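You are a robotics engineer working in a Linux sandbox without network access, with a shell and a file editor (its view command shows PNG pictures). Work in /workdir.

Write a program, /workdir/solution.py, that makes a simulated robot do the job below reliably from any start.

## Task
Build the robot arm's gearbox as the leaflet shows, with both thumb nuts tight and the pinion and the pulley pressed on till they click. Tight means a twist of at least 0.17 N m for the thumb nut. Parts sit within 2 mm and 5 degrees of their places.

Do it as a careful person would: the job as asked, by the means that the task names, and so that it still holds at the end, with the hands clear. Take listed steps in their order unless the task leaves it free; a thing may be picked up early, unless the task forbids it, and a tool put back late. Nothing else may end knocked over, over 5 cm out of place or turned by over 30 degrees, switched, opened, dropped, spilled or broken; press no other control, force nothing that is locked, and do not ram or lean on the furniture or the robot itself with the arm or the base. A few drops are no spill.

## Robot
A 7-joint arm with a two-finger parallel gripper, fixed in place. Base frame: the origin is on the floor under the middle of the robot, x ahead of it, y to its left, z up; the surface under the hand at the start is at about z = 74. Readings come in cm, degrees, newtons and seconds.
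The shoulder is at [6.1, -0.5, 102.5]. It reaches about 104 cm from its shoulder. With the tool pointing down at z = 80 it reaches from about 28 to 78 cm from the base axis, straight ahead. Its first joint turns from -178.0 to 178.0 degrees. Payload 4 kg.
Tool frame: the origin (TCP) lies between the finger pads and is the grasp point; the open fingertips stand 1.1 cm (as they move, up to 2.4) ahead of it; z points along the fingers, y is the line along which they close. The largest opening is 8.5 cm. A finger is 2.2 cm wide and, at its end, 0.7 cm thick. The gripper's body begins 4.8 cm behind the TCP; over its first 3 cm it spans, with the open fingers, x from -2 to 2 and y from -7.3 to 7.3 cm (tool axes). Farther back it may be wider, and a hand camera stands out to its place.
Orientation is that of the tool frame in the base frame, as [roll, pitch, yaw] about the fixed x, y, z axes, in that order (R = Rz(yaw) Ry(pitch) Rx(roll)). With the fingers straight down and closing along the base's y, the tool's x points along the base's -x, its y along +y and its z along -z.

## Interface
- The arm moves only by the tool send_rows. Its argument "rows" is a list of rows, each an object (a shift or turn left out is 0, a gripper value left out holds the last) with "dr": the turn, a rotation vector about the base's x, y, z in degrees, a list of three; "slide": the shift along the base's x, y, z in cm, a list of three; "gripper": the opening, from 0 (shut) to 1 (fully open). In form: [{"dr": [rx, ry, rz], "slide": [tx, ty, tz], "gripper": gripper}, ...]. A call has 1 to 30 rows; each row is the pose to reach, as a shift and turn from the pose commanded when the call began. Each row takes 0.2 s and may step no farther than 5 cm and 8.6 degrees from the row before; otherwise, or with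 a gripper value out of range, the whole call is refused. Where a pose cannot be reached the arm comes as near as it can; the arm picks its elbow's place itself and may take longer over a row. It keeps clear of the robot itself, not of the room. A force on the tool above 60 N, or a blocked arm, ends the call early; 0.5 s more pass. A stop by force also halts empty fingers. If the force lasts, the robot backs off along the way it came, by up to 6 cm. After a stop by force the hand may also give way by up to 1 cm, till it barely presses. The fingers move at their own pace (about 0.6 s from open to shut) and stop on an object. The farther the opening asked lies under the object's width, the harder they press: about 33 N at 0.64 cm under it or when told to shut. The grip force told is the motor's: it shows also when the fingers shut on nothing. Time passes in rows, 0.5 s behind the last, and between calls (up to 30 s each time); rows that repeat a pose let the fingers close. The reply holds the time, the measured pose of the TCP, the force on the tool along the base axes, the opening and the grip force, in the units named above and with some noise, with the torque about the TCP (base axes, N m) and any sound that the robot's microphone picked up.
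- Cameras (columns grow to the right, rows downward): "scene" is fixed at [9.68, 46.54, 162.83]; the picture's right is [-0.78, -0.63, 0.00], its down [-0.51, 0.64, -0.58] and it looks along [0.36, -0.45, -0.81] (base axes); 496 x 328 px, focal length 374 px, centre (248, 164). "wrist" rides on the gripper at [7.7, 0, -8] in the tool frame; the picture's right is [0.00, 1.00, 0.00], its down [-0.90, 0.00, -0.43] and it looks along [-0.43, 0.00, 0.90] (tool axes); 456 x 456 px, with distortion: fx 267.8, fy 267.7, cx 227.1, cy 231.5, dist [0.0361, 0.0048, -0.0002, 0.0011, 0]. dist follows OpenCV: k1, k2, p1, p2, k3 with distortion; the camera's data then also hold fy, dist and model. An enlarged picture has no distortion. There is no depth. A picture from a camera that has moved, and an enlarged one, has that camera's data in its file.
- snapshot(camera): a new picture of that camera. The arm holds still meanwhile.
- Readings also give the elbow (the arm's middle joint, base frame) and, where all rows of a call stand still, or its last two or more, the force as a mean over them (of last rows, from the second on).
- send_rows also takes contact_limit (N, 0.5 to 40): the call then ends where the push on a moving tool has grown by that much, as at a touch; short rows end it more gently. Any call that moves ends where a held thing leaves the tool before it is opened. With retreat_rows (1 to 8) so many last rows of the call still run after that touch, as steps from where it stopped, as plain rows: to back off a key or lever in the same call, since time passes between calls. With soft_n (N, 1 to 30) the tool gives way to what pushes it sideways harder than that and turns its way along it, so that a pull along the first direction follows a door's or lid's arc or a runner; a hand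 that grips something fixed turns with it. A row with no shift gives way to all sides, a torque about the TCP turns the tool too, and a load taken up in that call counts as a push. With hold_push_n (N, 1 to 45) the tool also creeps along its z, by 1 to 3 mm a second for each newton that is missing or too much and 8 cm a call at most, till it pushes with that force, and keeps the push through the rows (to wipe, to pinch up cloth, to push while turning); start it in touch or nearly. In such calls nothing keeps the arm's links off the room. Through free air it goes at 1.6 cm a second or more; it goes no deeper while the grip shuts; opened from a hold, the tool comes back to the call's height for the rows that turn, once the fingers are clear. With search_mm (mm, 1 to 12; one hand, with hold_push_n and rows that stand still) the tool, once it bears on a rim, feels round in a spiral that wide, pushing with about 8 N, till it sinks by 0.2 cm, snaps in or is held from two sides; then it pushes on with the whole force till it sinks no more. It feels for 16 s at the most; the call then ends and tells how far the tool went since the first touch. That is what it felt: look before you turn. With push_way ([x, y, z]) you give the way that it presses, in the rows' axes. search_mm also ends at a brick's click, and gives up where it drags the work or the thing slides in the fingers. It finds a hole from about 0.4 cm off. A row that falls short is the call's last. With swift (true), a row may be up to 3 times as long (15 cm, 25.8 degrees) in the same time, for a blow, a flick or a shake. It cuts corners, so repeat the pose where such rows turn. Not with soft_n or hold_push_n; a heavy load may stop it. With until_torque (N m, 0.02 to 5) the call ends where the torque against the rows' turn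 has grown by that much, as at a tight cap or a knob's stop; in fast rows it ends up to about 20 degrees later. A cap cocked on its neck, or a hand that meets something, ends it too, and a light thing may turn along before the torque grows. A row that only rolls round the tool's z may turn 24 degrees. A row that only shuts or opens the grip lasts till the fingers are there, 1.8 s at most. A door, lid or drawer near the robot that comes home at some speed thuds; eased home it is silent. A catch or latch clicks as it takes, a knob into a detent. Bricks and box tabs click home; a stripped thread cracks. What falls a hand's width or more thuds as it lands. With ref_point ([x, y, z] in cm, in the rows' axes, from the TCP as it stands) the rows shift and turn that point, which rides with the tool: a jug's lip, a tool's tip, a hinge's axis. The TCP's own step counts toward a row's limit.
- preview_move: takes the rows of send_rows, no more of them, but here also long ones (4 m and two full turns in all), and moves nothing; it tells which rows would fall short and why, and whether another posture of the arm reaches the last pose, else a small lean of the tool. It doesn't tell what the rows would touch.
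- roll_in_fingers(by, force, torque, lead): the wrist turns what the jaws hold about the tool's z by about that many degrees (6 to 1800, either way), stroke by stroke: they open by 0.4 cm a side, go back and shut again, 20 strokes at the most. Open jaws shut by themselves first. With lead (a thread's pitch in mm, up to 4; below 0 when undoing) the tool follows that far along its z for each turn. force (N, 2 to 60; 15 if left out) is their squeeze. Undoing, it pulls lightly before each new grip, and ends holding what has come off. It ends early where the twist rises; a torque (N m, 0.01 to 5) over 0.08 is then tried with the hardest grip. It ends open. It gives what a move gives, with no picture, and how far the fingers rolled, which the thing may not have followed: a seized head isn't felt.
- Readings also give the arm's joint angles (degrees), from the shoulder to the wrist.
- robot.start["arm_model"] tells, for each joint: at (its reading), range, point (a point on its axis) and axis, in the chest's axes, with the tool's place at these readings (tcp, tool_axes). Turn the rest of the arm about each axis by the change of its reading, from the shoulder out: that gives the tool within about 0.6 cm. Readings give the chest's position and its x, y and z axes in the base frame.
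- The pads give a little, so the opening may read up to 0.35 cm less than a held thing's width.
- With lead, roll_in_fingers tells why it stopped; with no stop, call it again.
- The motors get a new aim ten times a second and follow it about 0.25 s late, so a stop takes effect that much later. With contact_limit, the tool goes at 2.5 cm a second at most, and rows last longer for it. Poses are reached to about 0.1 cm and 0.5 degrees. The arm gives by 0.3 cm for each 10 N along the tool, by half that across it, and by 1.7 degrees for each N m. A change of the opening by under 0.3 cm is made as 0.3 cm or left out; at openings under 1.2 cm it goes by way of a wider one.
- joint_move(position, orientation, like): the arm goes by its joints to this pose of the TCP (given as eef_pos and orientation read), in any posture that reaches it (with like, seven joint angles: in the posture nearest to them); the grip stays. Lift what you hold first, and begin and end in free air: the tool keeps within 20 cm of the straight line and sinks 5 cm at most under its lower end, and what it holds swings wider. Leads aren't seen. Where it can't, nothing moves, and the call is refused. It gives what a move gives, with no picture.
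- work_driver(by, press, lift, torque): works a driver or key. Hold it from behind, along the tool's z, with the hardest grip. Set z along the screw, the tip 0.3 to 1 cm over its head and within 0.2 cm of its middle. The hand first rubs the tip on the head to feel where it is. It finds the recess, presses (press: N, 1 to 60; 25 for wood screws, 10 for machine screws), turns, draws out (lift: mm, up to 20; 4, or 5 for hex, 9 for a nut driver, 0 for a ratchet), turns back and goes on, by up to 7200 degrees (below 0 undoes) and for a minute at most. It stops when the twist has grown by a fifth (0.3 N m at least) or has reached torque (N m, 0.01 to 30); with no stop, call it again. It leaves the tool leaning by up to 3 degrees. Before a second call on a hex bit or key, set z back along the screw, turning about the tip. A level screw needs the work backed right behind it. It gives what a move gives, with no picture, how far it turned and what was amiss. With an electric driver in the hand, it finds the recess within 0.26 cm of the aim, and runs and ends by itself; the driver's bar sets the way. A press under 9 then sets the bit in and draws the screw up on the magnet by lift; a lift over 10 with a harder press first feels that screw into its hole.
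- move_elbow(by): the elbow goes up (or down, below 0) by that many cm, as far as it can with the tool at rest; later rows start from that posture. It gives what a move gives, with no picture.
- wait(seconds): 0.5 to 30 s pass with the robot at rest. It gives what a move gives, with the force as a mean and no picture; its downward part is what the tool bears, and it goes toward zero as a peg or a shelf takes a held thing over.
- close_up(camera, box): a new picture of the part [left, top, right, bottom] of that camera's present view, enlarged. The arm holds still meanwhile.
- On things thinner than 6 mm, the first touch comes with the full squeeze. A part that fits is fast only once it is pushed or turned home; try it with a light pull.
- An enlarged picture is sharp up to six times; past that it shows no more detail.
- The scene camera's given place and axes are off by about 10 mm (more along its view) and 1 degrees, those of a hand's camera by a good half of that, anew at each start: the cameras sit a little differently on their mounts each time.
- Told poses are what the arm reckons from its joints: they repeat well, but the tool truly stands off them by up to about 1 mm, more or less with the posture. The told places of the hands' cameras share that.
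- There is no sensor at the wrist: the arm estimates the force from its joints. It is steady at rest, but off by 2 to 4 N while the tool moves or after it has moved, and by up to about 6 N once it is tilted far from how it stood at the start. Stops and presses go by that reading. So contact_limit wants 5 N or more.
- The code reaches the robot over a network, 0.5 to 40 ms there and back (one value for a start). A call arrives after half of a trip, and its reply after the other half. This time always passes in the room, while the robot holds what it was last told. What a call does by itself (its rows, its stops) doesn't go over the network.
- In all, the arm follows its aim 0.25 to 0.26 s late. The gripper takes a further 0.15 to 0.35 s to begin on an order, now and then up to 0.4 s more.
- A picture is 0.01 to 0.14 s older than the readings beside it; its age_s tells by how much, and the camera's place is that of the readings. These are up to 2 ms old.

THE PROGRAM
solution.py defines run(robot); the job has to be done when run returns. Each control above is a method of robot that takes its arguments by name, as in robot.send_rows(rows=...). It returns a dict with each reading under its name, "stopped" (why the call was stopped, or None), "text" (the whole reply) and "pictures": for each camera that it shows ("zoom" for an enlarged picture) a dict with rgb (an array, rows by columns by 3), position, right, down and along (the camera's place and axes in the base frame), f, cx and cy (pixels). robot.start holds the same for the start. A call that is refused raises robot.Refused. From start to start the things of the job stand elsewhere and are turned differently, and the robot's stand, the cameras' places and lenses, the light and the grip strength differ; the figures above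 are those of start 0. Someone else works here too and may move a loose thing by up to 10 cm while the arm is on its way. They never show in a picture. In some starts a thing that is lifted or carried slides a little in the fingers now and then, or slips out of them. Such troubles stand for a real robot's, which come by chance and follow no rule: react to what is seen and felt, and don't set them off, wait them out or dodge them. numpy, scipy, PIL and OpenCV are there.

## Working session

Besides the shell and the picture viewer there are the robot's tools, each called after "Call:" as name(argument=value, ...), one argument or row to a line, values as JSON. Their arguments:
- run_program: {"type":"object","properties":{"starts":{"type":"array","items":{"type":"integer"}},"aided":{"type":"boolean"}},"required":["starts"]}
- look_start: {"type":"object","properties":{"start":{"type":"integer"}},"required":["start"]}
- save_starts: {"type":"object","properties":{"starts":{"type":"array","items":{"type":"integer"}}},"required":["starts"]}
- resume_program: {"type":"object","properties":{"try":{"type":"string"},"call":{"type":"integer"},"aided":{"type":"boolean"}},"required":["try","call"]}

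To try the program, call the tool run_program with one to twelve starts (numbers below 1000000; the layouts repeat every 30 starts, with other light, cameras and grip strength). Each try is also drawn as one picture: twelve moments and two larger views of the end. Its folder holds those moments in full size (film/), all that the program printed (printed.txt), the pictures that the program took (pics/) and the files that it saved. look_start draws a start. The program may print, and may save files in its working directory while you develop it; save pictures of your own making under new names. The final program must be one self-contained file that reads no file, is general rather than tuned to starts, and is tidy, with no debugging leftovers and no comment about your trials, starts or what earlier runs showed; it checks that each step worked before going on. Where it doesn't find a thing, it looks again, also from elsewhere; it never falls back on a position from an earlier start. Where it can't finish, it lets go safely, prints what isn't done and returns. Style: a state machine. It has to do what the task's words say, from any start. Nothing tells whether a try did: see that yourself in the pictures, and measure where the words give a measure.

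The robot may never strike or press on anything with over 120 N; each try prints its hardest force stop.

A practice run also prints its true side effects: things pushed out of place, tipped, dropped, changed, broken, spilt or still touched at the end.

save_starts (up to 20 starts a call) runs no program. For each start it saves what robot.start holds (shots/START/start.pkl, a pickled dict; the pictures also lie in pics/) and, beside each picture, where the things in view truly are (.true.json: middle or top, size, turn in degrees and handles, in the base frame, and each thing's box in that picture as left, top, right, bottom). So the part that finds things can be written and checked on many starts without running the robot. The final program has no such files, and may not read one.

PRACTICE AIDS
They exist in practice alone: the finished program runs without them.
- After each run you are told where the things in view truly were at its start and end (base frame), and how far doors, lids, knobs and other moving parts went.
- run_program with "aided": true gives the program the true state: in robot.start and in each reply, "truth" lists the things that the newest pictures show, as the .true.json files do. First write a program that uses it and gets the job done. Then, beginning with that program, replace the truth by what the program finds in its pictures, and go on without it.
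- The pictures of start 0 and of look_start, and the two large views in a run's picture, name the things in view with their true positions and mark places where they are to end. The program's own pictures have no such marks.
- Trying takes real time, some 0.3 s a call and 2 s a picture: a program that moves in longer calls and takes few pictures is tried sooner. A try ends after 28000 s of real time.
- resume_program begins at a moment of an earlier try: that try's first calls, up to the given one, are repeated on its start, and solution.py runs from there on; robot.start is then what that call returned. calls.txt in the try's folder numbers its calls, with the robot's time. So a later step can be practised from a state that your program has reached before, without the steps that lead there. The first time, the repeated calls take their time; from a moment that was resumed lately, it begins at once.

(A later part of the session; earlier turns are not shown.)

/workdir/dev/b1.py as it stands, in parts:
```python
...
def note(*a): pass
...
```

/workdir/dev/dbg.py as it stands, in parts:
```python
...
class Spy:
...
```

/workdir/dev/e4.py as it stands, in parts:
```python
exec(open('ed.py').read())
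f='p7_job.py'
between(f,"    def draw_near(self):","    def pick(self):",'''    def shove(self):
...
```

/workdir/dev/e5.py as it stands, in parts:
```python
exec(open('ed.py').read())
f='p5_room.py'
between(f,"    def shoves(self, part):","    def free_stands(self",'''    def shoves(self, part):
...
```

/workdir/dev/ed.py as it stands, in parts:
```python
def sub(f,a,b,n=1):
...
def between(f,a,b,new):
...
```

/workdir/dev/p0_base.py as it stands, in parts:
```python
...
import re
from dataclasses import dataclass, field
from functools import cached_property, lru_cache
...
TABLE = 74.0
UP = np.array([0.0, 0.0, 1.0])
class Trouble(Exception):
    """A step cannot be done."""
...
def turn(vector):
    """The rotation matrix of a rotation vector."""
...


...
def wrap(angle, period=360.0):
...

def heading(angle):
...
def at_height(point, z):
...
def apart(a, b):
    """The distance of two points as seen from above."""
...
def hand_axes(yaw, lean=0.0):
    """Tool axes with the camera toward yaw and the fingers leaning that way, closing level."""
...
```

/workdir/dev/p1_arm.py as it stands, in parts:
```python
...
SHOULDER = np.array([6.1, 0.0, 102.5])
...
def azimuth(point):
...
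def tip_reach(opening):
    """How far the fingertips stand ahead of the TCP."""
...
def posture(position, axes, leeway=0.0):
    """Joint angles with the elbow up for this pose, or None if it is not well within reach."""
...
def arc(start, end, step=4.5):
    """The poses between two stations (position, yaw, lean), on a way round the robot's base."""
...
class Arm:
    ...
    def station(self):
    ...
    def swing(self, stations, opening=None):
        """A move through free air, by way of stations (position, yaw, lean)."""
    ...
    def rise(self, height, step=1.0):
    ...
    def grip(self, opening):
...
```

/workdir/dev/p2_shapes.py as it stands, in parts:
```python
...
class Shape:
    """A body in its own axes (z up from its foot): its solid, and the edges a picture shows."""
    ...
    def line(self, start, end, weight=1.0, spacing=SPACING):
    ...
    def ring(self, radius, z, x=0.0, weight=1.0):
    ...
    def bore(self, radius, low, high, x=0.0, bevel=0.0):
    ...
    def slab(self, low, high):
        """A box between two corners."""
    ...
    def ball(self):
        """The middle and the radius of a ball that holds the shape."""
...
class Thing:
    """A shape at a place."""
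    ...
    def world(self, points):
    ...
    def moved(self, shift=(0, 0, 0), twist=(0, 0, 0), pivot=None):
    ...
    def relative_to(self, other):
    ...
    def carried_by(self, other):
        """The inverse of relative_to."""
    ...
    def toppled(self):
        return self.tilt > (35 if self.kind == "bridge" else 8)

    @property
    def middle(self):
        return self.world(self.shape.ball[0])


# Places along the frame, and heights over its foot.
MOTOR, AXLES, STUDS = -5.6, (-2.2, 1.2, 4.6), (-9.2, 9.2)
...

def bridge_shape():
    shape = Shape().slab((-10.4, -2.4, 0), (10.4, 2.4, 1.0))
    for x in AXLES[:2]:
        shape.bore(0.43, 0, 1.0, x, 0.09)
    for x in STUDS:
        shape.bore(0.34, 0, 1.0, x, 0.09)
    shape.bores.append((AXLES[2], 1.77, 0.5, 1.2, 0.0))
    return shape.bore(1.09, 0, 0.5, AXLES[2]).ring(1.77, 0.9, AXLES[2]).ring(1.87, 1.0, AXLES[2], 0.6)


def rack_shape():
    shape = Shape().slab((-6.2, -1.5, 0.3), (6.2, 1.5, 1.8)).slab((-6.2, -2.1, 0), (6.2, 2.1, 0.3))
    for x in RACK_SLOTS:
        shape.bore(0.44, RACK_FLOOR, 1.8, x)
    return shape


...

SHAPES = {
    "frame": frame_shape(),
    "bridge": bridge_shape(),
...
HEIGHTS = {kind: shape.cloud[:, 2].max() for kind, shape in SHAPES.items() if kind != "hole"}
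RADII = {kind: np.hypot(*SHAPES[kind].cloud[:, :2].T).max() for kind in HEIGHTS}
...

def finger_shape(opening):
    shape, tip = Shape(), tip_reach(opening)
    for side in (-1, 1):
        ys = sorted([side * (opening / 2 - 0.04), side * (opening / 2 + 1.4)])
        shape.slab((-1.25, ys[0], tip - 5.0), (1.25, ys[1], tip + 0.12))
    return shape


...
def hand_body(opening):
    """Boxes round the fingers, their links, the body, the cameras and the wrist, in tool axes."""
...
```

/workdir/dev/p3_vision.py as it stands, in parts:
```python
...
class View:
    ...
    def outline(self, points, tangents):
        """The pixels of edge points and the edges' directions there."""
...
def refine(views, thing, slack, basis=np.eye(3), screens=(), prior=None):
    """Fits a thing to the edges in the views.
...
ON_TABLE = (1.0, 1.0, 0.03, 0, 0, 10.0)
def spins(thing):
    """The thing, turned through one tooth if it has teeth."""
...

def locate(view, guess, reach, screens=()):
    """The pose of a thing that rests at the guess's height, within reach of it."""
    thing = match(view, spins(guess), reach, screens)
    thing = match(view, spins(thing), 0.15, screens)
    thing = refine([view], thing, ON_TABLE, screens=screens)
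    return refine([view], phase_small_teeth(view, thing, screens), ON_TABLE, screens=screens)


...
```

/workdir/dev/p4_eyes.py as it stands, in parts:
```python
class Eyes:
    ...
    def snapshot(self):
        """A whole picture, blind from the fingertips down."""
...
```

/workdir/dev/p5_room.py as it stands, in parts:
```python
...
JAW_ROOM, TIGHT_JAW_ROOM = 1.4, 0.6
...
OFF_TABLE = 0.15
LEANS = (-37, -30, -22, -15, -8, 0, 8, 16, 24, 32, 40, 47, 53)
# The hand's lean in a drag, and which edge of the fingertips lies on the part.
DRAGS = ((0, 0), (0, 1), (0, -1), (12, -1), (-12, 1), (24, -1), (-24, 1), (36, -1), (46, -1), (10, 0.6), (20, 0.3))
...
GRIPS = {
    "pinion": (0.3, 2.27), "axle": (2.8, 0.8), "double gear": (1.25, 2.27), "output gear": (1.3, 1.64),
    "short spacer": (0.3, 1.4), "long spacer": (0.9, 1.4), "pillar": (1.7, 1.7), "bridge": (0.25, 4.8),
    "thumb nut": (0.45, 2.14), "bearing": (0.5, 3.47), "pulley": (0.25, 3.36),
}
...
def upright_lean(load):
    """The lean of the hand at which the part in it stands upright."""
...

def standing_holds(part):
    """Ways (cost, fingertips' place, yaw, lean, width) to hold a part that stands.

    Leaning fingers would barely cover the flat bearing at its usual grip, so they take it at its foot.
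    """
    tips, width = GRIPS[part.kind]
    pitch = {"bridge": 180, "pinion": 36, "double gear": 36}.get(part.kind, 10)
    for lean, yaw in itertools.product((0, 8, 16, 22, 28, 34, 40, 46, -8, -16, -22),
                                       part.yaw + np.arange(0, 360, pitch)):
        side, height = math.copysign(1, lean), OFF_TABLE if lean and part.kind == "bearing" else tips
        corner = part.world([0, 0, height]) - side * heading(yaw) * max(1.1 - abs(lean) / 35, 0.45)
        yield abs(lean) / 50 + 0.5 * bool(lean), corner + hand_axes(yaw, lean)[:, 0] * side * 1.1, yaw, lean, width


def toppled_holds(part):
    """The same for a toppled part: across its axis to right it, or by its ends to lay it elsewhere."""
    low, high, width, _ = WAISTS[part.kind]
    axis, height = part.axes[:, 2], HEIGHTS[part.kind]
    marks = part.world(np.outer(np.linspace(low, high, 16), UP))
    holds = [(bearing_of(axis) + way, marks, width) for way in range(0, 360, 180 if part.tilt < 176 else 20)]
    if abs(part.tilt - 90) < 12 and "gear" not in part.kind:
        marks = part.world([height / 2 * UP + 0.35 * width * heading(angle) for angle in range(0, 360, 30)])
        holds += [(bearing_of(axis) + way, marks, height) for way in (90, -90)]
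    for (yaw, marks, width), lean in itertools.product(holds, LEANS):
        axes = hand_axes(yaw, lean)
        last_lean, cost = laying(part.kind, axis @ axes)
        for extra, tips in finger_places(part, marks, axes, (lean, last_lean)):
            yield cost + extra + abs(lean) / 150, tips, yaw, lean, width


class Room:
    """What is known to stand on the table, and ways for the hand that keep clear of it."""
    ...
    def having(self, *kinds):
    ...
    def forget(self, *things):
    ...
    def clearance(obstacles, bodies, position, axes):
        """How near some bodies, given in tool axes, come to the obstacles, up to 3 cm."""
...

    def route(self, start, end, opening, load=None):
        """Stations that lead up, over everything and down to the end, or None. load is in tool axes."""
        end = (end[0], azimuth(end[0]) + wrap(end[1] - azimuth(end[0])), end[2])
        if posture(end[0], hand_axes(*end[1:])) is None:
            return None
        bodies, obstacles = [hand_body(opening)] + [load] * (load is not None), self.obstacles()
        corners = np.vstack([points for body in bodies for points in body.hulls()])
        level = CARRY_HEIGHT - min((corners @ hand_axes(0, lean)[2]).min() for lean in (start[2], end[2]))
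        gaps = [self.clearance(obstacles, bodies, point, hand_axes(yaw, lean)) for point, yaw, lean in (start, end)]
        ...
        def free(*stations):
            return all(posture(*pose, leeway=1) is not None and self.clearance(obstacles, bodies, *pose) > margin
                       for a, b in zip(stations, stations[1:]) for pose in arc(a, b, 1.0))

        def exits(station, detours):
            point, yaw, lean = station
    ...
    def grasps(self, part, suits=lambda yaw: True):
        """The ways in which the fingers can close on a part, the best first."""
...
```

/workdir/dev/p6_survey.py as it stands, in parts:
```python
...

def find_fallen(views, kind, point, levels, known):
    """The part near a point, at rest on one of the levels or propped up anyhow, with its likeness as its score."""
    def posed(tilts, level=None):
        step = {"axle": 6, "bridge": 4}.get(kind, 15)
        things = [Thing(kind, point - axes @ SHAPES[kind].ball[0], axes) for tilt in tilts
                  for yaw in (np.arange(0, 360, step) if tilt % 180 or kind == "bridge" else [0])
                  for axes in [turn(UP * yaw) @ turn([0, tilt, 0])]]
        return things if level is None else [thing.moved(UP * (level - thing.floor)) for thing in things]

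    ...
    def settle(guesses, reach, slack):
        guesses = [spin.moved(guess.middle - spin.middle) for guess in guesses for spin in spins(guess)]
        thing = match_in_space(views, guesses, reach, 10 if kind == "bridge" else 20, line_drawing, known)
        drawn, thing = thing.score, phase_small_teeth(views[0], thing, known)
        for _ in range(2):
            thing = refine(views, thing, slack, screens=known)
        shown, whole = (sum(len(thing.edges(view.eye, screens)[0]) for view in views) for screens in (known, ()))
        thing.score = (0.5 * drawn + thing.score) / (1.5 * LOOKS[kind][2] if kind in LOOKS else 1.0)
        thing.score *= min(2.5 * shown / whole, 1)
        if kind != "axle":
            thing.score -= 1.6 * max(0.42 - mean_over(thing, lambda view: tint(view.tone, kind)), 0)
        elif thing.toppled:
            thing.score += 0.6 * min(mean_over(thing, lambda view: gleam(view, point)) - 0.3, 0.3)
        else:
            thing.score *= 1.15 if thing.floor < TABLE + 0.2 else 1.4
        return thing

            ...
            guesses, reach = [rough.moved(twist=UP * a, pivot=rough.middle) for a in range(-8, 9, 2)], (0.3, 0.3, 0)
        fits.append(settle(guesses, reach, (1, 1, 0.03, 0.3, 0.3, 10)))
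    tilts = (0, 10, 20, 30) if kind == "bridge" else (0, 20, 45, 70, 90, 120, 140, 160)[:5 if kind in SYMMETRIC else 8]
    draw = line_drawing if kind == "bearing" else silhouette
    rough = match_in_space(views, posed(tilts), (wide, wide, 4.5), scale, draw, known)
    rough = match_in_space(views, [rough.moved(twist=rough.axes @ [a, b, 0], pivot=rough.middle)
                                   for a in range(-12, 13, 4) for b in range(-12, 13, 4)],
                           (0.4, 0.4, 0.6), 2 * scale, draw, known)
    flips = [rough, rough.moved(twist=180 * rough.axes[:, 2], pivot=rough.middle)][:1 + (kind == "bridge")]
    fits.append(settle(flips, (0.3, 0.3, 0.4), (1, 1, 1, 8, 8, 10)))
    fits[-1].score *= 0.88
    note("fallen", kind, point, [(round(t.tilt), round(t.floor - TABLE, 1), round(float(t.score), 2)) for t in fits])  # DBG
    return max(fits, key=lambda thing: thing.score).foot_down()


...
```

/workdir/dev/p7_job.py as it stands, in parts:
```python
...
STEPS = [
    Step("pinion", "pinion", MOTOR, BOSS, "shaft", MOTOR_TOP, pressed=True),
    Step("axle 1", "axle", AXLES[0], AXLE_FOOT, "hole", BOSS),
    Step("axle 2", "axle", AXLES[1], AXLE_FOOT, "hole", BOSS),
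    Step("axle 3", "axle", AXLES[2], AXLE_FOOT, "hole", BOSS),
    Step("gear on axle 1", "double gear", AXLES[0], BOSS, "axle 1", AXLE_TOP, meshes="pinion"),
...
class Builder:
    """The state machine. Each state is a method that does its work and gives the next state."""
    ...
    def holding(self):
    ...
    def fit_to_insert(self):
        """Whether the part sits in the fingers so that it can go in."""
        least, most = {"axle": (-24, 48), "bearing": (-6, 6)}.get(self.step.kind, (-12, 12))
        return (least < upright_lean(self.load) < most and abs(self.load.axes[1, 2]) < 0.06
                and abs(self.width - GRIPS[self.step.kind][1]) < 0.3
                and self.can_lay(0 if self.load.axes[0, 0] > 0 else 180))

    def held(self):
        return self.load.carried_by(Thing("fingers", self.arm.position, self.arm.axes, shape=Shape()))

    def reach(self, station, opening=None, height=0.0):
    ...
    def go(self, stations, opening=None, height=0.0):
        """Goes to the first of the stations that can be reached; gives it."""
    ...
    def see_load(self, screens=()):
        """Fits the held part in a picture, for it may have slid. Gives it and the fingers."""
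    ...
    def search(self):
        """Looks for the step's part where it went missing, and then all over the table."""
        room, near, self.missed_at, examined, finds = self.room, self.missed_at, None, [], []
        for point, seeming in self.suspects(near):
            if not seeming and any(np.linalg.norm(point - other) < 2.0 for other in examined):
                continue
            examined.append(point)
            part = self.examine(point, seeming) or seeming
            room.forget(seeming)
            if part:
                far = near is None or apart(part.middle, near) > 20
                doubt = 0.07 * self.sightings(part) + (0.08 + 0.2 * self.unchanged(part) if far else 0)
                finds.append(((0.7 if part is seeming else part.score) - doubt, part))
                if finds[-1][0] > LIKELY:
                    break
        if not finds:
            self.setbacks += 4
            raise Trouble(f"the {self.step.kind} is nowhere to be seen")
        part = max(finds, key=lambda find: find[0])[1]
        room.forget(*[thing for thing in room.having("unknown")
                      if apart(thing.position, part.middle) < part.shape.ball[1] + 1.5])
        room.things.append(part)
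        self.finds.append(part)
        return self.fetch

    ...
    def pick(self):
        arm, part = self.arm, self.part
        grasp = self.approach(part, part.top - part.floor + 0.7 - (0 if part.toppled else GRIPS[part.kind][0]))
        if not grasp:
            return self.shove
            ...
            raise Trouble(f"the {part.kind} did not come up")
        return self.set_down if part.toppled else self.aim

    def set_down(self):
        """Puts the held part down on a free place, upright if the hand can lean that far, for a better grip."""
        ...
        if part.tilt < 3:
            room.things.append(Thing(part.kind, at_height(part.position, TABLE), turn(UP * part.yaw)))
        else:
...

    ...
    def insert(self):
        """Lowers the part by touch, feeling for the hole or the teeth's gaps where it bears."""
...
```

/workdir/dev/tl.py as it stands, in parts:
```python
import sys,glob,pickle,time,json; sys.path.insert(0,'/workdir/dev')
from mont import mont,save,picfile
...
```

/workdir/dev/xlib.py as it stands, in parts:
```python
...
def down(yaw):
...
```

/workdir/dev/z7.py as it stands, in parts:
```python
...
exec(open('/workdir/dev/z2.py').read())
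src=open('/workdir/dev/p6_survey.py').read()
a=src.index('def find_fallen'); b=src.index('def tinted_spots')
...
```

```bash
cd /workdir/dev; cat > /tmp/e1.py <<'E'
import sys; sys.path.insert(0,'/workdir/dev')
from ed import *
sub('p0_base.py','from dataclasses import dataclass, field','from dataclasses import dataclass, field, replace')
# shapes
sub('p2_shapes.py','''        return self.tilt > (35 if self.kind == "bridge" else 8)
''','''        return self.tilt > (35 if self.kind == "bridge" else 8)

    @property
    def upturned(self):
        """Whether it is the bridge with the bearing's pocket underneath."""
        return self.shape is UPTURNED_BRIDGE
''')
between('p2_shapes.py','def bridge_shape():','def rack_shape','''def bridge_shape(upturned=False):
    shape = Shape().slab((-10.4, -2.4, 0), (10.4, 2.4, 1.0))
    for x in AXLES[:2]:
        shape.bore(0.43, 0, 1.0, x, 0.09)
    for x in STUDS:
        shape.bore(0.34, 0, 1.0, x, 0.09)
    if upturned:
        shape.bores.append((AXLES[2], 1.77, -0.2, 0.5, 0.0))
        return shape.bore(1.09, 0.5, 1.0, AXLES[2])
    shape.bores.append((AXLES[2], 1.77, 0.5, 1.2, 0.0))
    shape.bore(1.09, 0, 0.5, AXLES[2])
    shape.lines += POCKET_RIM.lines
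    return shape


''')
sub('p2_shapes.py','''SHAPES = {
    "frame"''','''POCKET_RIM = Shape().ring(1.77, 0.9, AXLES[2]).ring(1.87, 1.0, AXLES[2], 0.6)
UPTURNED_BRIDGE = bridge_shape(upturned=True)
SHAPES = {
    "frame"''')
# vision
sub('p3_vision.py','''def locate(view, guess, reach, screens=()):''','''def faced(view, thing, screens=()):
    """Takes a bridge for upturned if the view does not show its pocket's rim."""
    if thing.kind != "bridge":
        return thing
    rim = refine([view], replace(thing, shape=POCKET_RIM), (0.05, 0.05, 0, 0, 0, 0), screens=screens)
    note("rim", rim.score, thing.score)  # DBG
    return replace(thing, shape=SHAPES["bridge"] if rim.score > 0.22 else UPTURNED_BRIDGE)


def locate(view, guess, reach, screens=()):''')
sub('p3_vision.py','''    thing = refine([view], thing, ON_TABLE, screens=screens)
    return refine([view], phase''','''    thing = faced(view, refine([view], thing, ON_TABLE, screens=screens), screens)
    return refine([view], phase''')
sub('p6_survey.py','''def find_fallen(views''','''def lookalikes(thing):
    """The ways in which a thing can lie with much the same outline."""
    if thing.kind != "bridge":
        return [spin.moved(thing.middle - spin.middle) for spin in spins(thing)]
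    return [replace(thing, shape=shape).moved(twist=end * thing.axes[:, 2], pivot=thing.middle)
            for shape in (SHAPES["bridge"], UPTURNED_BRIDGE) for end in (0, 180)]


def find_fallen(views''')
sub('p6_survey.py','''        guesses = [spin.moved(guess.middle - spin.middle) for guess in guesses for spin in spins(guess)]
''','''        guesses = [alike for guess in guesses for alike in lookalikes(guess)]
''')
sub('p6_survey.py','''    flips = [rough, rough.moved(twist=180 * rough.axes[:, 2], pivot=rough.middle)][:1 + (kind == "bridge")]
    fits.append(settle(flips, ''','''    fits.append(settle([rough], ''')
# room
sub('p5_room.py','''# The hand's lean in a drag''','''# The least lean at which the upturned bridge is taken to be turned over, and the lean at which it is laid down.
TAKING_LEAN, LAYING_LEAN = 36, -34
# The hand's lean in a drag''')
between('p5_room.py','def standing_holds(part):','def toppled_holds','''def standing_holds(part):
    """Ways (cost, fingertips' place, yaw, lean, width) to hold a part that stands.

    Leaning fingers would barely cover a flat part at its usual grip, so they take it at its foot.
    """
    tips, width = GRIPS[part.kind]
    pitch = {"bridge": 180, "pinion": 36, "double gear": 36}.get(part.kind, 10)
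    for lean, yaw in itertools.product((0, 8, 16, 22, 28, 34, 40, 46, -8, -16, -22),
                                       part.yaw + np.arange(0, 360, pitch)):
        side, height = math.copysign(1, lean), OFF_TABLE if lean and part.kind in ("bearing", "bridge") else tips
        corner = part.world([0, 0, height]) - side * heading(yaw) * max(1.1 - abs(lean) / 35, 0.45)
        cost = -lean / 40 if part.upturned and lean > TAKING_LEAN else abs(lean) / 50 + 0.5 * bool(lean)
        yield cost, corner + hand_axes(yaw, lean)[:, 0] * side * 1.1, yaw, lean, width


def reaching_over(station, bridge, width):
    """Stations that lead the open fingers over the upturned bridge, which stands on its end, to its other face."""
    position, yaw, lean = station
    axes, top = hand_axes(yaw, LAYING_LEAN + 90), bridge.top + 4
    hold = bridge.world([0, 0, HEIGHTS["bridge"] - OFF_TABLE]) + 0.3 * UP - axes @ [1.1, 0, tip_reach(width)]
    return [(at_height(position, top), yaw, lean), (at_height(hold, top), yaw, LAYING_LEAN + 90),
            (hold, yaw, LAYING_LEAN + 90)]


''')
sub('p5_room.py','''    def route(self, start''','''    def passable(self, obstacles, bodies, stations, margin):
        """Whether the arm can take the bodies along the stations, that far from the obstacles."""
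        return all(posture(*pose, leeway=1) is not None and self.clearance(obstacles, bodies, *pose) > margin
                   for a, b in zip(stations, stations[1:]) for pose in arc(a, b, 1.0))

    def route(self, start''')
sub('p5_room.py','''            return all(posture(*pose, leeway=1) is not None and self.clearance(obstacles, bodies, *pose) > margin
                       for a, b in zip(stations, stations[1:]) for pose in arc(a, b, 1.0))

        def exits''','''            return self.passable(obstacles, bodies, stations, margin)

        def exits''')
open('p5_room.py','a').write('''
    def turning_places(self, load, width, near):
        """Stations at which there is room to stand the held bridge on its end and reach over it, the best first."""
        obstacles, lean, places = self.obstacles(), upright_lean(load), []
        for around, out, way in itertools.product(range(-28, 49, 4), range(40, 62, 3), (60, 75, 90, -60, -75, -90)):
            place = at_height(SHOULDER + out * heading(around), TABLE + RADII["bridge"])
            along, across = np.abs((obstacles[:, :3] - place) @ turn(UP * (around + way)))[:, :2].T
            lane = along[across < 7].min(initial=22)
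            if lane > 14:
                places.append((apart(place, near) / 5 + abs(out - 50) / 4 - lane, place, around + way))
        for _, place, yaw in sorted(places, key=lambda entry: entry[0]):
            axes = hand_axes(yaw, lean - 90)
            hand = Thing("fingers", place - axes @ load.middle, axes, shape=Shape())
            level, upright = ((hand.position + 1.5 * UP, yaw, angle) for angle in (lean, lean - 90))
            way = reaching_over(upright, load.carried_by(hand), width)
            stations = [level, upright, *way, (way[-1][0] + 1.5 * UP, yaw, LAYING_LEAN)]
            if (all(posture(point, hand_axes(*angles)) is not None for point, *angles in stations)
                    and self.passable(obstacles, [hand_body(width + JAW_ROOM)], stations, 2.0)):
                yield level
''')
# job
sub('p7_job.py','''        return (least < upright_lean(self.load) < most and abs(self.load.axes[1, 2]) < 0.06
''','''        return (least < upright_lean(self.load) < most and abs(self.load.axes[1, 2]) < 0.06 and not self.load.upturned
''')
sub('p7_job.py','''    def held(self):
        return self.load.carried_by(Thing("fingers", self.arm.position, self.arm.axes, shape=Shape()))
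''','''    def held(self):
        return self.load.carried_by(tool_at(self.arm.position, self.arm.axes))
''')
sub('p5_room.py','''Thing("fingers", place - axes @ load.middle, axes, shape=Shape())''','''tool_at(place - axes @ load.middle, axes)''')
sub('p2_shapes.py','''def finger_shape(opening):''','''def tool_at(position, axes):
    return Thing("tool", position, axes, shape=Shape())


def finger_shape(opening):''')
sub('p7_job.py','''        return self.set_down if part.toppled else self.aim

''','''        if part.upturned and part.tilt < 2 and lean > TAKING_LEAN:
            return self.turn_over
        return self.set_down if part.toppled else self.aim

    def turn_over(self):
        """Stands the upturned bridge on its end, takes it by its other face and brings it level again."""
        arm = self.arm
        position, yaw, _ = self.go(self.room.turning_places(self.load, self.width, arm.position))
        self.see_load()
        if not arm.line(position, hand_axes(yaw, upright_lean(self.load) - 90)):
            raise Trouble(arm.stopped or "the bridge cannot be brought upright")
        if not arm.line(arm.aim + (TABLE + 0.05 - self.held().floor) * UP, step=0.2, contact_limit=6):
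            arm.rise(0.15)
        if not self.holding():
            raise Trouble("the bridge slipped out")
        bridge = self.held()
        note("stood", bridge.middle, bridge.floor - TABLE, bridge.tilt, arm.force, arm.joints)  # DBG
        bridge = bridge.moved(UP * (TABLE - bridge.floor))
        arm.grip(self.width + JAW_ROOM)
        self.load, self.missed_at = None, at_height(bridge.middle, TABLE)
        if arm.swing(reaching_over(arm.station, bridge, self.width)):
            arm.grip(0)
        if abs(arm.width - self.width) > 0.3:
            raise Trouble("the fingers missed the standing bridge")
        righted = Thing("bridge", bridge.world([0, 0, HEIGHTS["bridge"]]), bridge.axes @ turn([180, 0, 0]))
        self.load, self.missed_at = righted.relative_to(tool_at(arm.position, arm.axes)), None
        if not (arm.rise(1.5) and arm.line(arm.aim, hand_axes(yaw, LAYING_LEAN))):
            raise Trouble(arm.stopped or "the bridge cannot be brought level")
        return self.set_down

''')
sub('p7_job.py','''Thing(part.kind, at_height(part.position, TABLE), turn(UP * part.yaw)))''','''replace(part, position=at_height(part.position, TABLE), axes=turn(UP * part.yaw)))''')
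sub('p7_job.py','''        room.forget(*[thing for thing in room.having("unknown")
                      if apart(thing.position, part.middle) < part.shape.ball[1] + 1.5])
''','''        room.forget(*[thing for thing in room.having("unknown")
                      if min(apart(thing.position, point) for point in part.world(part.shape.cloud)) < 2.0])
''')
E
python /tmp/e1.py; ./build.sh
cat > x11.py <<'E'

# ---- experiment: the bridge is turned over again and again
class Test(Builder):
    turns = 0; pretend = True
    @property
    def step(self):
        return STEPS[12] if self.turns < TURNS else None
    def truth(self):
        return [(t['centre'], t['tilt'], t['yaw']) for t in self.robot.snapshot(camera='scene').get('truth', []) if 'bridge' in t['name']]
    def fetch(self):
        global PRETEND
        PRETEND = True
        note('TRUE', self.truth())
        return Builder.fetch(self)
    def turn_over(self):
        try: return Builder.turn_over(self)
        finally:
            note('TURNED', self.truth()); self.done = getattr(self, 'done', 0) + 1; self.setbacks = 0
    def set_down(self):
        state = Builder.set_down(self)
        self.turns = getattr(self, 'done', 0)
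        return state if self.step else self.withdraw
_faced = faced
def faced(view, thing, screens=()):
    if thing.kind != 'bridge': return thing
    note('face', 'UPTURNED' if _faced(view, thing, screens).upturned else 'right')
    return replace(thing, shape=UPTURNED_BRIDGE)
def run(robot):
    try: Test(Spy(robot)).run()
    except Exception: note(traceback.format_exc()); print('CRASH')
TURNS = 4
E
./build.sh x11.py
cat > b2.py <<'E'
from tl import *
room=Room(); room.things=[Thing('frame',[52,8,74],turn(UP*-90))]
for lean in (40,46):
    part=Thing('bridge',[69,3,74],turn(UP*-85),shape=UPTURNED_BRIDGE)
    G=room.grasps(part); print([(round(float(g.cost),2),round(float(g.station[1])),g.station[2]) for g in G])
    g=[g for g in G if g.station[2]==lean][0]
    load=part.relative_to(tool_at(g.station[0],hand_axes(*g.station[1:])))
    t=time.time(); P=list(itertools.islice(room.turning_places(load,4.8,part.position),400)); print(len(P),time.time()-t,P[:3])
    print(sorted(set((round(apart(p[0],SHOULDER)/3)*3, round(wrap(p[1]-azimuth(p[0]))/15)*15) for p in P)))
E
timeout 300 python b2.py
```

```text
2355 ../solution.py
2386 ../solution.py
[(-2.36, -85, 46), (-2.34, 95, 46), (-2.21, -85, 40), (-2.19, 95, 40), (-1.21, -85, 0), (-1.19, 95, 0), (-0.55, -85, 8), (-0.55, -85, -8), (-0.53, 95, 8), (-0.53, 95, -8), (-0.39, -85, 16), (-0.39, -85, -16)]
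170 6.463867902755737 [(array([64.1  ,  1.988, 87.149]), 90, 40.0), (array([64.1  , -1.988, 87.149]), -90, 40.0), (array([66.813,  6.238, 87.149]), 94, 40.0)]
[(39, -90), (39, 90), (42, -90), (42, -75), (42, 75), (42, 90), (45, -90), (45, -75), (45, 75), (45, 90), (48, -90), (48, -75), (48, -60), (48, 60), (48, 75), (48, 90), (51, -90), (51, -75), (51, 75), (51, 90), (54, -90), (54, -75), (54, 75), (54, 90), (57, -90), (57, -75), (57, 75), (57, 90), (60, -90), (60, 90)]
[(-2.36, -85, 46), (-2.34, 95, 46), (-2.21, -85, 40), (-2.19, 95, 40), (-1.21, -85, 0), (-1.19, 95, 0), (-0.55, -85, 8), (-0.55, -85, -8), (-0.53, 95, 8), (-0.53, 95, -8), (-0.39, -85, 16), (-0.39, -85, -16)]
206 7.548084735870361 [(array([64.597,  1.854, 87.39 ]), 75, 46.0), (array([64.1 ,  1.92, 87.39]), 90, 46.0), (array([64.1 , -1.92, 87.39]), -90, 46.0)]
[(39, -90), (39, 90), (42, -90), (42, -75), (42, 75), (42, 90), (45, -90), (45, -75), (45, 75), (45, 90), (48, -90), (48, -75), (48, -60), (48, 60), (48, 75), (48, 90), (51, -90), (51, -75), (51, -60), (51, 60), (51, 75), (51, 90), (54, -90), (54, -75), (54, 75), (54, 90), (57, -90), (57, -75), (57, 75), (57, 90), (60, -90), (60, -75), (60, 75), (60, 90)]
```

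Call:
run_program(
  starts=[7,8,3],
  aided=true,
)

```text
start 7: the program ran to its end; ended at 360 s after 174 calls; force stops 0; side effects: none; picture: runs/047_start7/film.png
truly, at the start (base frame, cm): gearbox frame middle [52.5, 8.0, 80.0], turned -90.0 degrees; steel axle middle [48.2, -9.6, 77.3], turned -96.0 degrees; steel axle middle [47.8, -14.0, 77.3], turned -96.0 degrees; steel axle middle [47.3, -18.4, 77.3], turned -96.0 degrees; double gear middle [34.6, 25.5, 75.1], turned -73.0 degrees; double gear middle [57.9, 25.9, 75.1], turned -134.0 degrees; output gear middle [64.0, 39.6, 76.0], turned -95.0 degrees; short spacer middle [62.1, -13.7, 74.6], turned 163.0 degrees; short spacer middle [60.2, -2.1, 74.6], turned -99.0 degrees; long spacer middle [73.2, -12.8, 75.2], turned -115.0 degrees; pillar middle [61.1, 8.8, 75.8], turned 135.0 degrees; pillar middle [37.6, 8.7, 75.8], turned -6.0 degrees; gearbox bridge middle [69.2, 3.2, 74.5], turned -85.0 degrees; ball bearing middle [68.5, 26.2, 74.5], turned -50.0 degrees; motor pinion middle [44.1, 20.9, 74.7], turned -83.0 degrees; thumb nut middle [57.5, -12.3, 74.7], turned 12.0 degrees
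truly, at the end (base frame, cm): gearbox frame middle [52.5, 8.0, 80.0], turned -90.0 degrees; steel axle middle [48.2, -9.6, 77.3], turned -96.0 degrees; steel axle middle [47.8, -14.0, 77.3], turned -96.0 degrees; steel axle middle [47.3, -18.4, 77.3], turned -96.0 degrees; double gear middle [34.6, 25.5, 75.1], turned -73.0 degrees; double gear middle [57.9, 25.9, 75.1], turned -134.0 degrees; output gear middle [64.0, 39.6, 76.0], turned -95.0 degrees; short spacer middle [62.1, -13.7, 74.6], turned 163.0 degrees; short spacer middle [60.2, -2.1, 74.6], turned -99.0 degrees; long spacer middle [73.2, -12.8, 75.2], turned -115.0 degrees; pillar middle [61.1, 8.8, 75.8], turned 135.0 degrees; pillar middle [37.6, 8.7, 75.8], turned -6.0 degrees; gearbox bridge middle [45.7, 38.3, 74.5], turned 134.0 degrees; ball bearing middle [68.5, 26.2, 74.5], turned -50.0 degrees; motor pinion middle [44.1, 20.9, 74.7], turned -83.0 degrees; thumb nut middle [57.5, -12.3, 74.7], turned 12.0 degrees
Not done: pinion, axle 1, axle 2, axle 3, gear on axle 1, spacer on axle 2, spacer on axle 3, gear on axle 2, spacer on axle 1, output gear, pillar 1, pillar 2, bridge, thumb nut 1, thumb nut 2, bearing, pulley

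start 8: the program ran to its end; ended at 339 s after 174 calls; force stops 0; side effects: none; picture: runs/047_start8/film.png
truly, at the start (base frame, cm): gearbox frame middle [48.4, 35.3, 80.0], turned 176.0 degrees; steel axle middle [54.7, -10.6, 77.3], turned -78.0 degrees; steel axle middle [55.6, -14.9, 77.3], turned -78.0 degrees; steel axle middle [56.5, -19.3, 77.3], turned -78.0 degrees; double gear middle [51.7, 13.2, 75.1], turned 157.0 degrees; double gear middle [34.5, 20.3, 75.1], turned -83.0 degrees; output gear middle [51.1, 3.4, 76.0], turned -75.0 degrees; short spacer middle [46.1, -7.8, 74.6], turned 144.0 degrees; short spacer middle [70.5, -12.7, 74.6], turned -2.0 degrees; long spacer middle [65.4, -19.3, 75.2], turned 134.0 degrees; pillar middle [49.5, -25.7, 75.8], turned -123.0 degrees; pillar middle [72.7, 1.4, 75.8], turned 99.0 degrees; gearbox bridge middle [62.3, 13.5, 74.5], turned -95.0 degrees; ball bearing middle [35.8, 5.7, 74.5], turned 112.0 degrees; motor pinion middle [71.6, 21.0, 74.7], turned 140.0 degrees; thumb nut middle [66.4, -7.9, 74.7], turned -15.0 degrees
truly, at the end (base frame, cm): gearbox frame middle [48.4, 35.3, 80.0], turned 176.0 degrees; steel axle middle [54.7, -10.6, 77.3], turned -78.0 degrees; steel axle middle [55.6, -14.9, 77.3], turned -78.0 degrees; steel axle middle [56.5, -19.3, 77.3], turned -78.0 degrees; double gear middle [51.7, 13.2, 75.1], turned 157.0 degrees; double gear middle [34.5, 20.3, 75.1], turned -83.0 degrees; output gear middle [51.1, 3.4, 76.0], turned -75.0 degrees; short spacer middle [46.1, -7.8, 74.6], turned 144.0 degrees; short spacer middle [70.5, -12.7, 74.6], turned -2.0 degrees; long spacer middle [65.4, -19.3, 75.2], turned 134.0 degrees; pillar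 middle [49.5, -25.7, 75.8], turned -123.0 degrees; pillar middle [72.7, 1.4, 75.8], turned 99.0 degrees; gearbox bridge middle [60.4, 7.7, 74.5], turned -82.0 degrees; ball bearing middle [35.8, 5.7, 74.5], turned 112.0 degrees; motor pinion middle [71.6, 21.0, 74.7], turned 140.0 degrees; thumb nut middle [66.4, -7.9, 74.7], turned -15.0 degrees
Not done: pinion, axle 1, axle 2, axle 3, gear on axle 1, spacer on axle 2, spacer on axle 3, gear on axle 2, spacer on axle 1, output gear, pillar 1, pillar 2, bridge, thumb nut 1, thumb nut 2, bearing, pulley

start 3: the program ran to its end; ended at 344 s after 185 calls; force stops 0; side effects: none; picture: runs/047_start3/film.png
truly, at the start (base frame, cm): gearbox frame middle [57.5, 13.0, 80.0], turned -90.0 degrees; steel axle middle [48.2, 6.9, 77.3], turned -126.0 degrees; steel axle middle [45.5, 3.4, 77.3], turned -126.0 degrees; steel axle middle [42.9, -0.2, 77.3], turned -126.0 degrees; double gear middle [48.3, 32.3, 75.1], turned 177.0 degrees; double gear middle [79.5, 43.2, 75.1], turned -178.0 degrees; output gear middle [63.8, 34.7, 76.0], turned -100.0 degrees; short spacer middle [73.0, -10.4, 74.6], turned -85.0 degrees; short spacer middle [44.6, -6.7, 74.6], turned -41.0 degrees; long spacer middle [47.4, -13.6, 75.2], turned -46.0 degrees; pillar middle [67.0, 16.1, 75.8], turned -99.0 degrees; pillar middle [60.7, -8.0, 75.8], turned -93.0 degrees; gearbox bridge middle [77.1, 25.5, 74.5], turned 93.0 degrees; ball bearing middle [37.9, 31.1, 74.5], turned 65.0 degrees; motor pinion middle [47.3, 14.6, 74.7], turned 113.0 degrees; thumb nut middle [70.5, 0.7, 74.7], turned -13.0 degrees
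truly, at the end (base frame, cm): gearbox frame middle [57.5, 13.0, 80.0], turned -90.0 degrees; steel axle middle [48.2, 6.9, 77.3], turned -126.0 degrees; steel axle middle [45.5, 3.4, 77.3], turned -126.0 degrees; steel axle middle [42.9, -0.2, 77.3], turned -126.0 degrees; double gear middle [48.3, 32.3, 75.1], turned 177.0 degrees; double gear middle [79.5, 43.2, 75.1], turned -178.0 degrees; output gear middle [63.8, 34.7, 76.0], turned -100.0 degrees; short spacer middle [44.6, -6.7, 74.6], turned -41.0 degrees; long spacer middle [47.4, -13.6, 75.2], turned -46.0 degrees; pillar middle [67.0, 16.1, 75.8], turned -99.0 degrees; pillar middle [60.7, -8.0, 75.8], turned -93.0 degrees; gearbox bridge middle [54.7, -25.7, 74.5], turned 62.0 degrees; ball bearing middle [37.9, 31.1, 74.5], turned 65.0 degrees; motor pinion middle [47.3, 14.6, 74.7], turned 113.0 degrees; thumb nut middle [70.5, 0.7, 74.7], turned -13.0 degrees; thumb nut middle [76.9, 5.7, 74.7], turned -41.0 degrees
bridge: the fingers could not get round the bridge
Not done: pinion, axle 1, axle 2, axle 3, gear on axle 1, spacer on axle 2, spacer on axle 3, gear on axle 2, spacer on axle 1, output gear, pillar 1, pillar 2, bridge, thumb nut 1, thumb nut 2, bearing, pulley
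```

```bash
cd /workdir; for s in 7 8 3; do echo == $s; grep -E "TRUE|TURNED|stood|laid|rim |face|TROUBLE|load |grip |look |fallen|exam|ELBOW" runs/047_start$s/log.txt | cut -c1-190; done
```

```text
== 7
[65] TRUE [([69.2, 3.2, 74.5], 0, -85.0)]
[68] rim 0.66 0.75
[68] face right
[68] look [-0.04 -0.1   0.03] 0.75 1.07 lean -0.10
[69] ELBOW [  37.    73.1   43.7   53.9   -2.5   69.5 -101.8]
[73] grip 4.80 [-0.87  0.    2.54] 0.69
[76] load [-0.87  0.    2.54] 0.69 firm [0.   0.   0.01] 0.66 sunk [0.   0.   0.01] 0.66
[78] stood [38.87 36.41 84.43] 0.02 89.87 [1.9 1.5 0.9] [  7.6  64.7 -37.   67.3  -8.9  81.8 -57.6]
[85] TURNED [([36.6, 37.6, 84.4], 180, 153.0)]
[86] ELBOW [ 46.5  67.9 -50.4  75.7  74.5  89.8  32.2]
[89] laid [39.96 43.32 74.52] -0.01 0.39 lean -34.00 [-0.   -0.02 -0.01] True [ 62.8  59.3 -13.3  76.8  48.   67.3  42.8]
[92] TRUE [([40.0, 43.4, 74.5], 180, -38.0)]
[95] rim 0.06 0.53
[95] face UPTURNED
[95] look [0.08 0.03 0.01] 0.76 1.09 lean 0.00
[96] ELBOW [  92.9   67.3   37.    73.1   10.5   62.2 -115.2]
[100] grip 4.80 [-0.94  0.    2.49] 0.71
[103] load [-0.94  0.    2.49] 0.71 firm [ 0.  0. -0.] 0.67 sunk [ 0.  0. -0.] 0.67
[105] stood [38.86 36.41 84.45] 0.03 89.87 [1.8 2.2 0.6] [ 15.4  57.1 -20.8  71.2 -18.9  79.6 -50.3]
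[111] TURNED [([36.6, 37.6, 84.4], 0, 153.0)]
[112] ELBOW [ 50.1  64.  -40.8  75.9  67.2  83.6  34.3]
[115] laid [40.01 43.34 74.56] 0.05 0.08 lean -34.00 [0.05 0.   0.06] True [68.  58.5 -3.4 76.7 39.9 63.6 47.4]
[118] TRUE [([40.0, 43.3, 74.5], 0, -38.0)]
[121] rim 0.61 0.73
[121] face right
[121] look [ 0.05 -0.03  0.02] 0.74 1.06 lean 0.30
[123] ELBOW [  1.   87.  -76.1  70.2  35.1  68.4  86. ]
[127] grip 4.80 [-0.84  0.    2.64] 0.73
[130] load [-0.84  0.    2.64] 0.73 firm [-0.   -0.   -0.01] 0.68 sunk [-0.04  0.03 -0.06] 0.66
[132] stood [40.97 38.64 84.47] 0.05 90.03 [0.4 0.1 0.8] [92.4 56.7 39.3 79.7 11.  65.1 67.9]
[138] TURNED [([42.9, 36.9, 84.5], 180, 138.0)]
[139] ELBOW [85.3 63.8 47.3 78.6 -9.9 56.4 83.5]
[142] laid [45.67 38.25 74.52] 0.00 0.26 lean -34.00 [-0.    0.04 -0.  ] True [71.6 59.1 18.4 77.7 20.3 56.5 60.4]
[145] TRUE []
[147] ELBOW [ 66.9  51.7  43.   83.  -38.1  60.4 -61.5]
[149] rim 0.08 0.53
[149] face UPTURNED
[149] look [ 0.04 -0.01  0.02] 0.74 1.06 lean -0.10
[151] ELBOW [ -7.2  91.1 -83.2  69.7  42.8  72.2  82. ]
[155] grip 4.80 [-0.91 -0.    2.59] 0.72
[158] load [-0.91 -0.    2.59] 0.72 firm [-0.   -0.   -0.01] 0.67 sunk [-0.   -0.   -0.01] 0.67
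[160] stood [40.9  38.68 84.44] 0.04 89.82 [-0.1  1.1  3. ] [84.  53.4 22.4 78.7 24.8 68.7 57.5]
[166] TURNED [([42.8, 37.0, 84.5], 0, -42.0)]
[168] ELBOW [ 45.7  61.2  39.   77.9 -64.6  82.1 -35.1]
[171] laid [45.65 38.26 74.54] -0.02 0.30 lean -34.00 [-0.01  0.05 -0.02] False [ 28.7  58.3   5.4  77.2 -41.6  64.1 -46.1]
== 8
[8] ELBOW [ 24.8  21.3 -34.4  78.5  16.6  61.3 -12.2]
[66] TRUE [([62.3, 13.5, 74.5], 0, -95.0)]
[69] rim 0.69 0.78
[69] face right
[69] look [-0.03 -0.06  0.12] 0.76 1.08 lean -0.00
[70] ELBOW [-30.5  66.2 -37.9  82.3 -16.9  44.  109.2]
[74] grip 4.79 [-0.9  -0.09  2.53] 0.68
[77] load [-0.9  -0.09  2.53] 0.68 firm [-0.  0. -0.] 0.66 sunk [-0.    0.05 -0.06] 0.63
[79] stood [62.81 12.07 84.45] 0.05 89.94 [ 1.8 -0.7  1.1] [40.6 67.8 29.3 45.3 11.4 91.2 61.8]
[85] TURNED [([62.6, 9.5, 84.4], 180, 87.0)]
[86] ELBOW [44.  60.3 35.6 77.9  2.8 56.5 74.3]
[89] laid [60.62  7.69 74.56] 0.03 0.24 lean -34.00 [0.05 0.04 0.02] True [32.5 58.5 12.4 77.4 26.  58.1 56.4]
[92] TRUE []
[94] rim 0.07 0.58
[94] face UPTURNED
[94] look [-0.06  0.02  0.1 ] 0.80 1.14 lean -0.10
[96] ELBOW [ 62.1  87.8  82.6  72.9 -39.6  72.6 -81.8]
[100] grip 4.79 [-1.   -0.09  2.53] 0.71
[103] load [-1.   -0.09  2.53] 0.71 firm [-0. -0.  0.] 0.67 sunk [-0. -0.  0.] 0.67
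[105] stood [63.55  8.12 84.47] 0.07 90.03 [-2.1 -0.4  2.1] [-25.5  61.8 -27.   62.3 -18.5  74.1 -65.5]
[111] TURNED [([63.1, 10.6, 84.4], 0, -82.0)]
[112] ELBOW [-26.7  61.5 -33.1  76.2  -4.7  56.4 -72.1]
[115] laid [60.61  7.71 74.53] 0.01 0.19 lean -34.00 [ 0.05  0.06 -0.  ] False [-16.6  59.4 -12.7  76.5 -25.4  58.2 -56.8]
[118] TRUE [([60.6, 7.6, 74.5], 0, -82.0)]
[120] ELBOW [-11.7  52.3 -37.1  80.7  33.9  58.4  65.5]
[122] rim 0.74 0.79
[122] face right
[122] look [-0.01 -0.09  0.11] 0.77 1.09 lean 0.20
[124] ELBOW [ 61.5  85.8  79.5  73.  -36.6  70.7 -83.4]
[128] grip 4.79 [-0.93 -0.09  2.57] 0.71
[131] load [-0.93 -0.09  2.57] 0.71 firm [-0.   -0.    0.01] 0.64 sunk [-0.   -0.    0.01] 0.64
[133] stood [63.58  8.16 84.48] 0.07 89.99 [-2.2  0.8  1.6] [-26.8  62.4 -30.1  62.6 -16.2  73.3 -66.7]
[139] TURNED [([63.2, 10.7, 84.5], 180, 98.0)]
[140] ELBOW [-28.   62.5 -36.2  76.2  -1.3  56.1 -74.7]
[143] laid [60.58  7.66 74.48] -0.02 0.05 lean -34.00 [ 0.01  0.01 -0.03] False [-13.5  58.8  -6.6  76.8 -31.1  59.8 -53. ]
[146] TRUE []
[148] ELBOW [ -8.5  50.4 -30.6  81.   28.3  56.4  68.7]
[150] rim 0.09 0.59
[150] face UPTURNED
[150] look [-0.02 -0.06  0.11] 0.80 1.14 lean -0.20
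[151] ELBOW [-34.2  71.  -41.6  70.6  -4.5  62.5 112.1]
[155] grip 4.79 [-0.93 -0.08  2.57] 0.76
[158] load [-0.93 -0.08  2.57] 0.76 firm [-0.    0.    0.01] 0.68 sunk [-0.    0.    0.01] 0.68
[160] stood [62.84 12.09 84.47] 0.07 89.91 [ 1.1 -1.2  1.7] [41.7 68.4 32.7 45.3  8.7 91.1 63. ]
[166] TURNED [([62.7, 9.6, 84.5], 0, -93.0)]
[167] ELBOW [45.1 61.1 38.  77.8  0.4 56.5 75.8]
[170] laid [60.64  7.67 74.51] -0.01 0.15 lean -34.00 [ 0.07  0.02 -0.03] True [37.2 59.5 21.5 77.7 17.4 55.8 62.7]
[173] ELBOW [34.6 13.1 33.8 87.  -7.3 82.1  8. ]
== 3
[67] TRUE [([77.1, 25.5, 74.5], 0, 93.0)]
[74] TROUBLE the fingers could not get round the bridge None T [([73.2, 23.3, 74.5], 0)]
[85] fallen bridge [73.34 23.34 74.5 ] [(0, np.float64(-0.0), 1.08), (1, np.float64(-0.0), 0.89)]
[85] exam [73.28 23.26 74.47] 0.40 1.08 T [([73.2, 23.3, 74.5], 0)]
[86] TRUE [([73.2, 23.3, 74.5], 0, 93.0)]
[89] rim 0.81 0.82
[89] face right
[89] look [-0.01  0.02  0.07] 0.79 1.13 lean -0.10
[93] grip 4.79 [-0.87  0.05  2.47] 0.73
[96] load [-0.87  0.05  2.47] 0.73 firm [-0.  0. -0.] 0.64 sunk [-0.  0. -0.] 0.64
[98] stood [ 59.96 -28.64  84.45] 0.05 89.95 [-0.3  1.7  2.3] [ 2.  66.4 19.8 51.9 28.6 83.  62.3]
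[105] TURNED [([58.8, -30.9, 84.5], 180, -118.0)]
[108] laid [ 54.66 -25.82  74.59] 0.06 0.40 lean -34.00 [-0.   -0.    0.04] True [ 2.2 59.9 23.6 77.4 14.9 55.9 64.3]
[111] TRUE [([54.7, -25.8, 74.5], 180, -118.0)]
[113] rim 0.11 0.59
[113] face UPTURNED
[113] look [0.1  0.07 0.07] 0.81 1.15 lean 0.00
[117] grip 4.79 [-0.95  0.04  2.52] 0.75
[120] load [-0.95  0.04  2.52] 0.75 firm [ 0. -0.  0.] 0.68 sunk [ 0. -0.  0.] 0.68
[122] stood [ 57.3  -27.28  84.49] 0.07 90.09 [-0.7  1.2  0.5] [-2.3 67.4 19.9 44.3 19.2 93.1 58. ]
[128] TURNED [([55.6, -29.1, 84.4], 0, 47.0)]
[131] laid [ 52.82 -29.23  74.59] 0.03 0.35 lean -34.00 [ 0.08 -0.08  0.06] False [-1.7 60.  23.7 77.1 14.9 56.2 64.3]
[134] TRUE [([52.9, -29.1, 74.5], 0, 58.0)]
[136] rim 0.82 0.82
[136] face right
[136] look [0.08 0.09 0.04] 0.79 1.12 lean 0.00
[140] grip 4.79 [-0.97  0.04  2.48] 0.74
[143] load [-0.97  0.04  2.48] 0.74 firm [-0.  0.  0.] 0.67 sunk [-0.  0.  0.] 0.67
[145] stood [ 57.31 -27.26  84.44] 0.04 89.90 [2.5 1.  0.9] [-2.4 67.1 19.3 44.8 19.7 92.7 57.7]
[151] TURNED [([55.7, -29.1, 84.3], 180, -133.0)]
[153] ELBOW [-25.5  61.7  40.7  78.  -65.8  83.4 -34.4]
[156] laid [ 54.73 -25.85  74.58] 0.03 0.29 lean -34.00 [ 0.07 -0.03  0.01] True [-41.   58.4   9.6  77.1 -44.8  66.2 -44.2]
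[159] TRUE [([54.7, -25.8, 74.5], 180, 62.0)]
[161] rim 0.08 0.59
[161] face UPTURNED
[161] look [ 0.01 -0.02  0.04] 0.80 1.14 lean -0.10
[162] ELBOW [  18.6   72.    51.4   73.    -5.4   62.3 -104.1]
[166] grip 4.79 [-0.88  0.04  2.56] 0.74
[169] load [-0.88  0.04  2.56] 0.74 firm [-0.    0.    0.01] 0.68 sunk [-0.    0.    0.01] 0.68
[171] stood [ 59.96 -28.64  84.41] 0.01 90.21 [-0.1  1.1  4.2] [-60.8  66.7 -32.6  53.  -13.   77.6 -70.6]
[177] TURNED [([61.3, -26.3, 84.6], 0, -118.0)]
[179] ELBOW [-31.5  65.7 -45.   75.8  70.3  86.1  33.2]
[182] laid [ 54.7  -25.85  74.47] -0.08 0.32 lean -34.00 [ 0.04 -0.03 -0.05] True [-10.2  58.5  -0.3  76.7  37.4  62.3  49.1]
```

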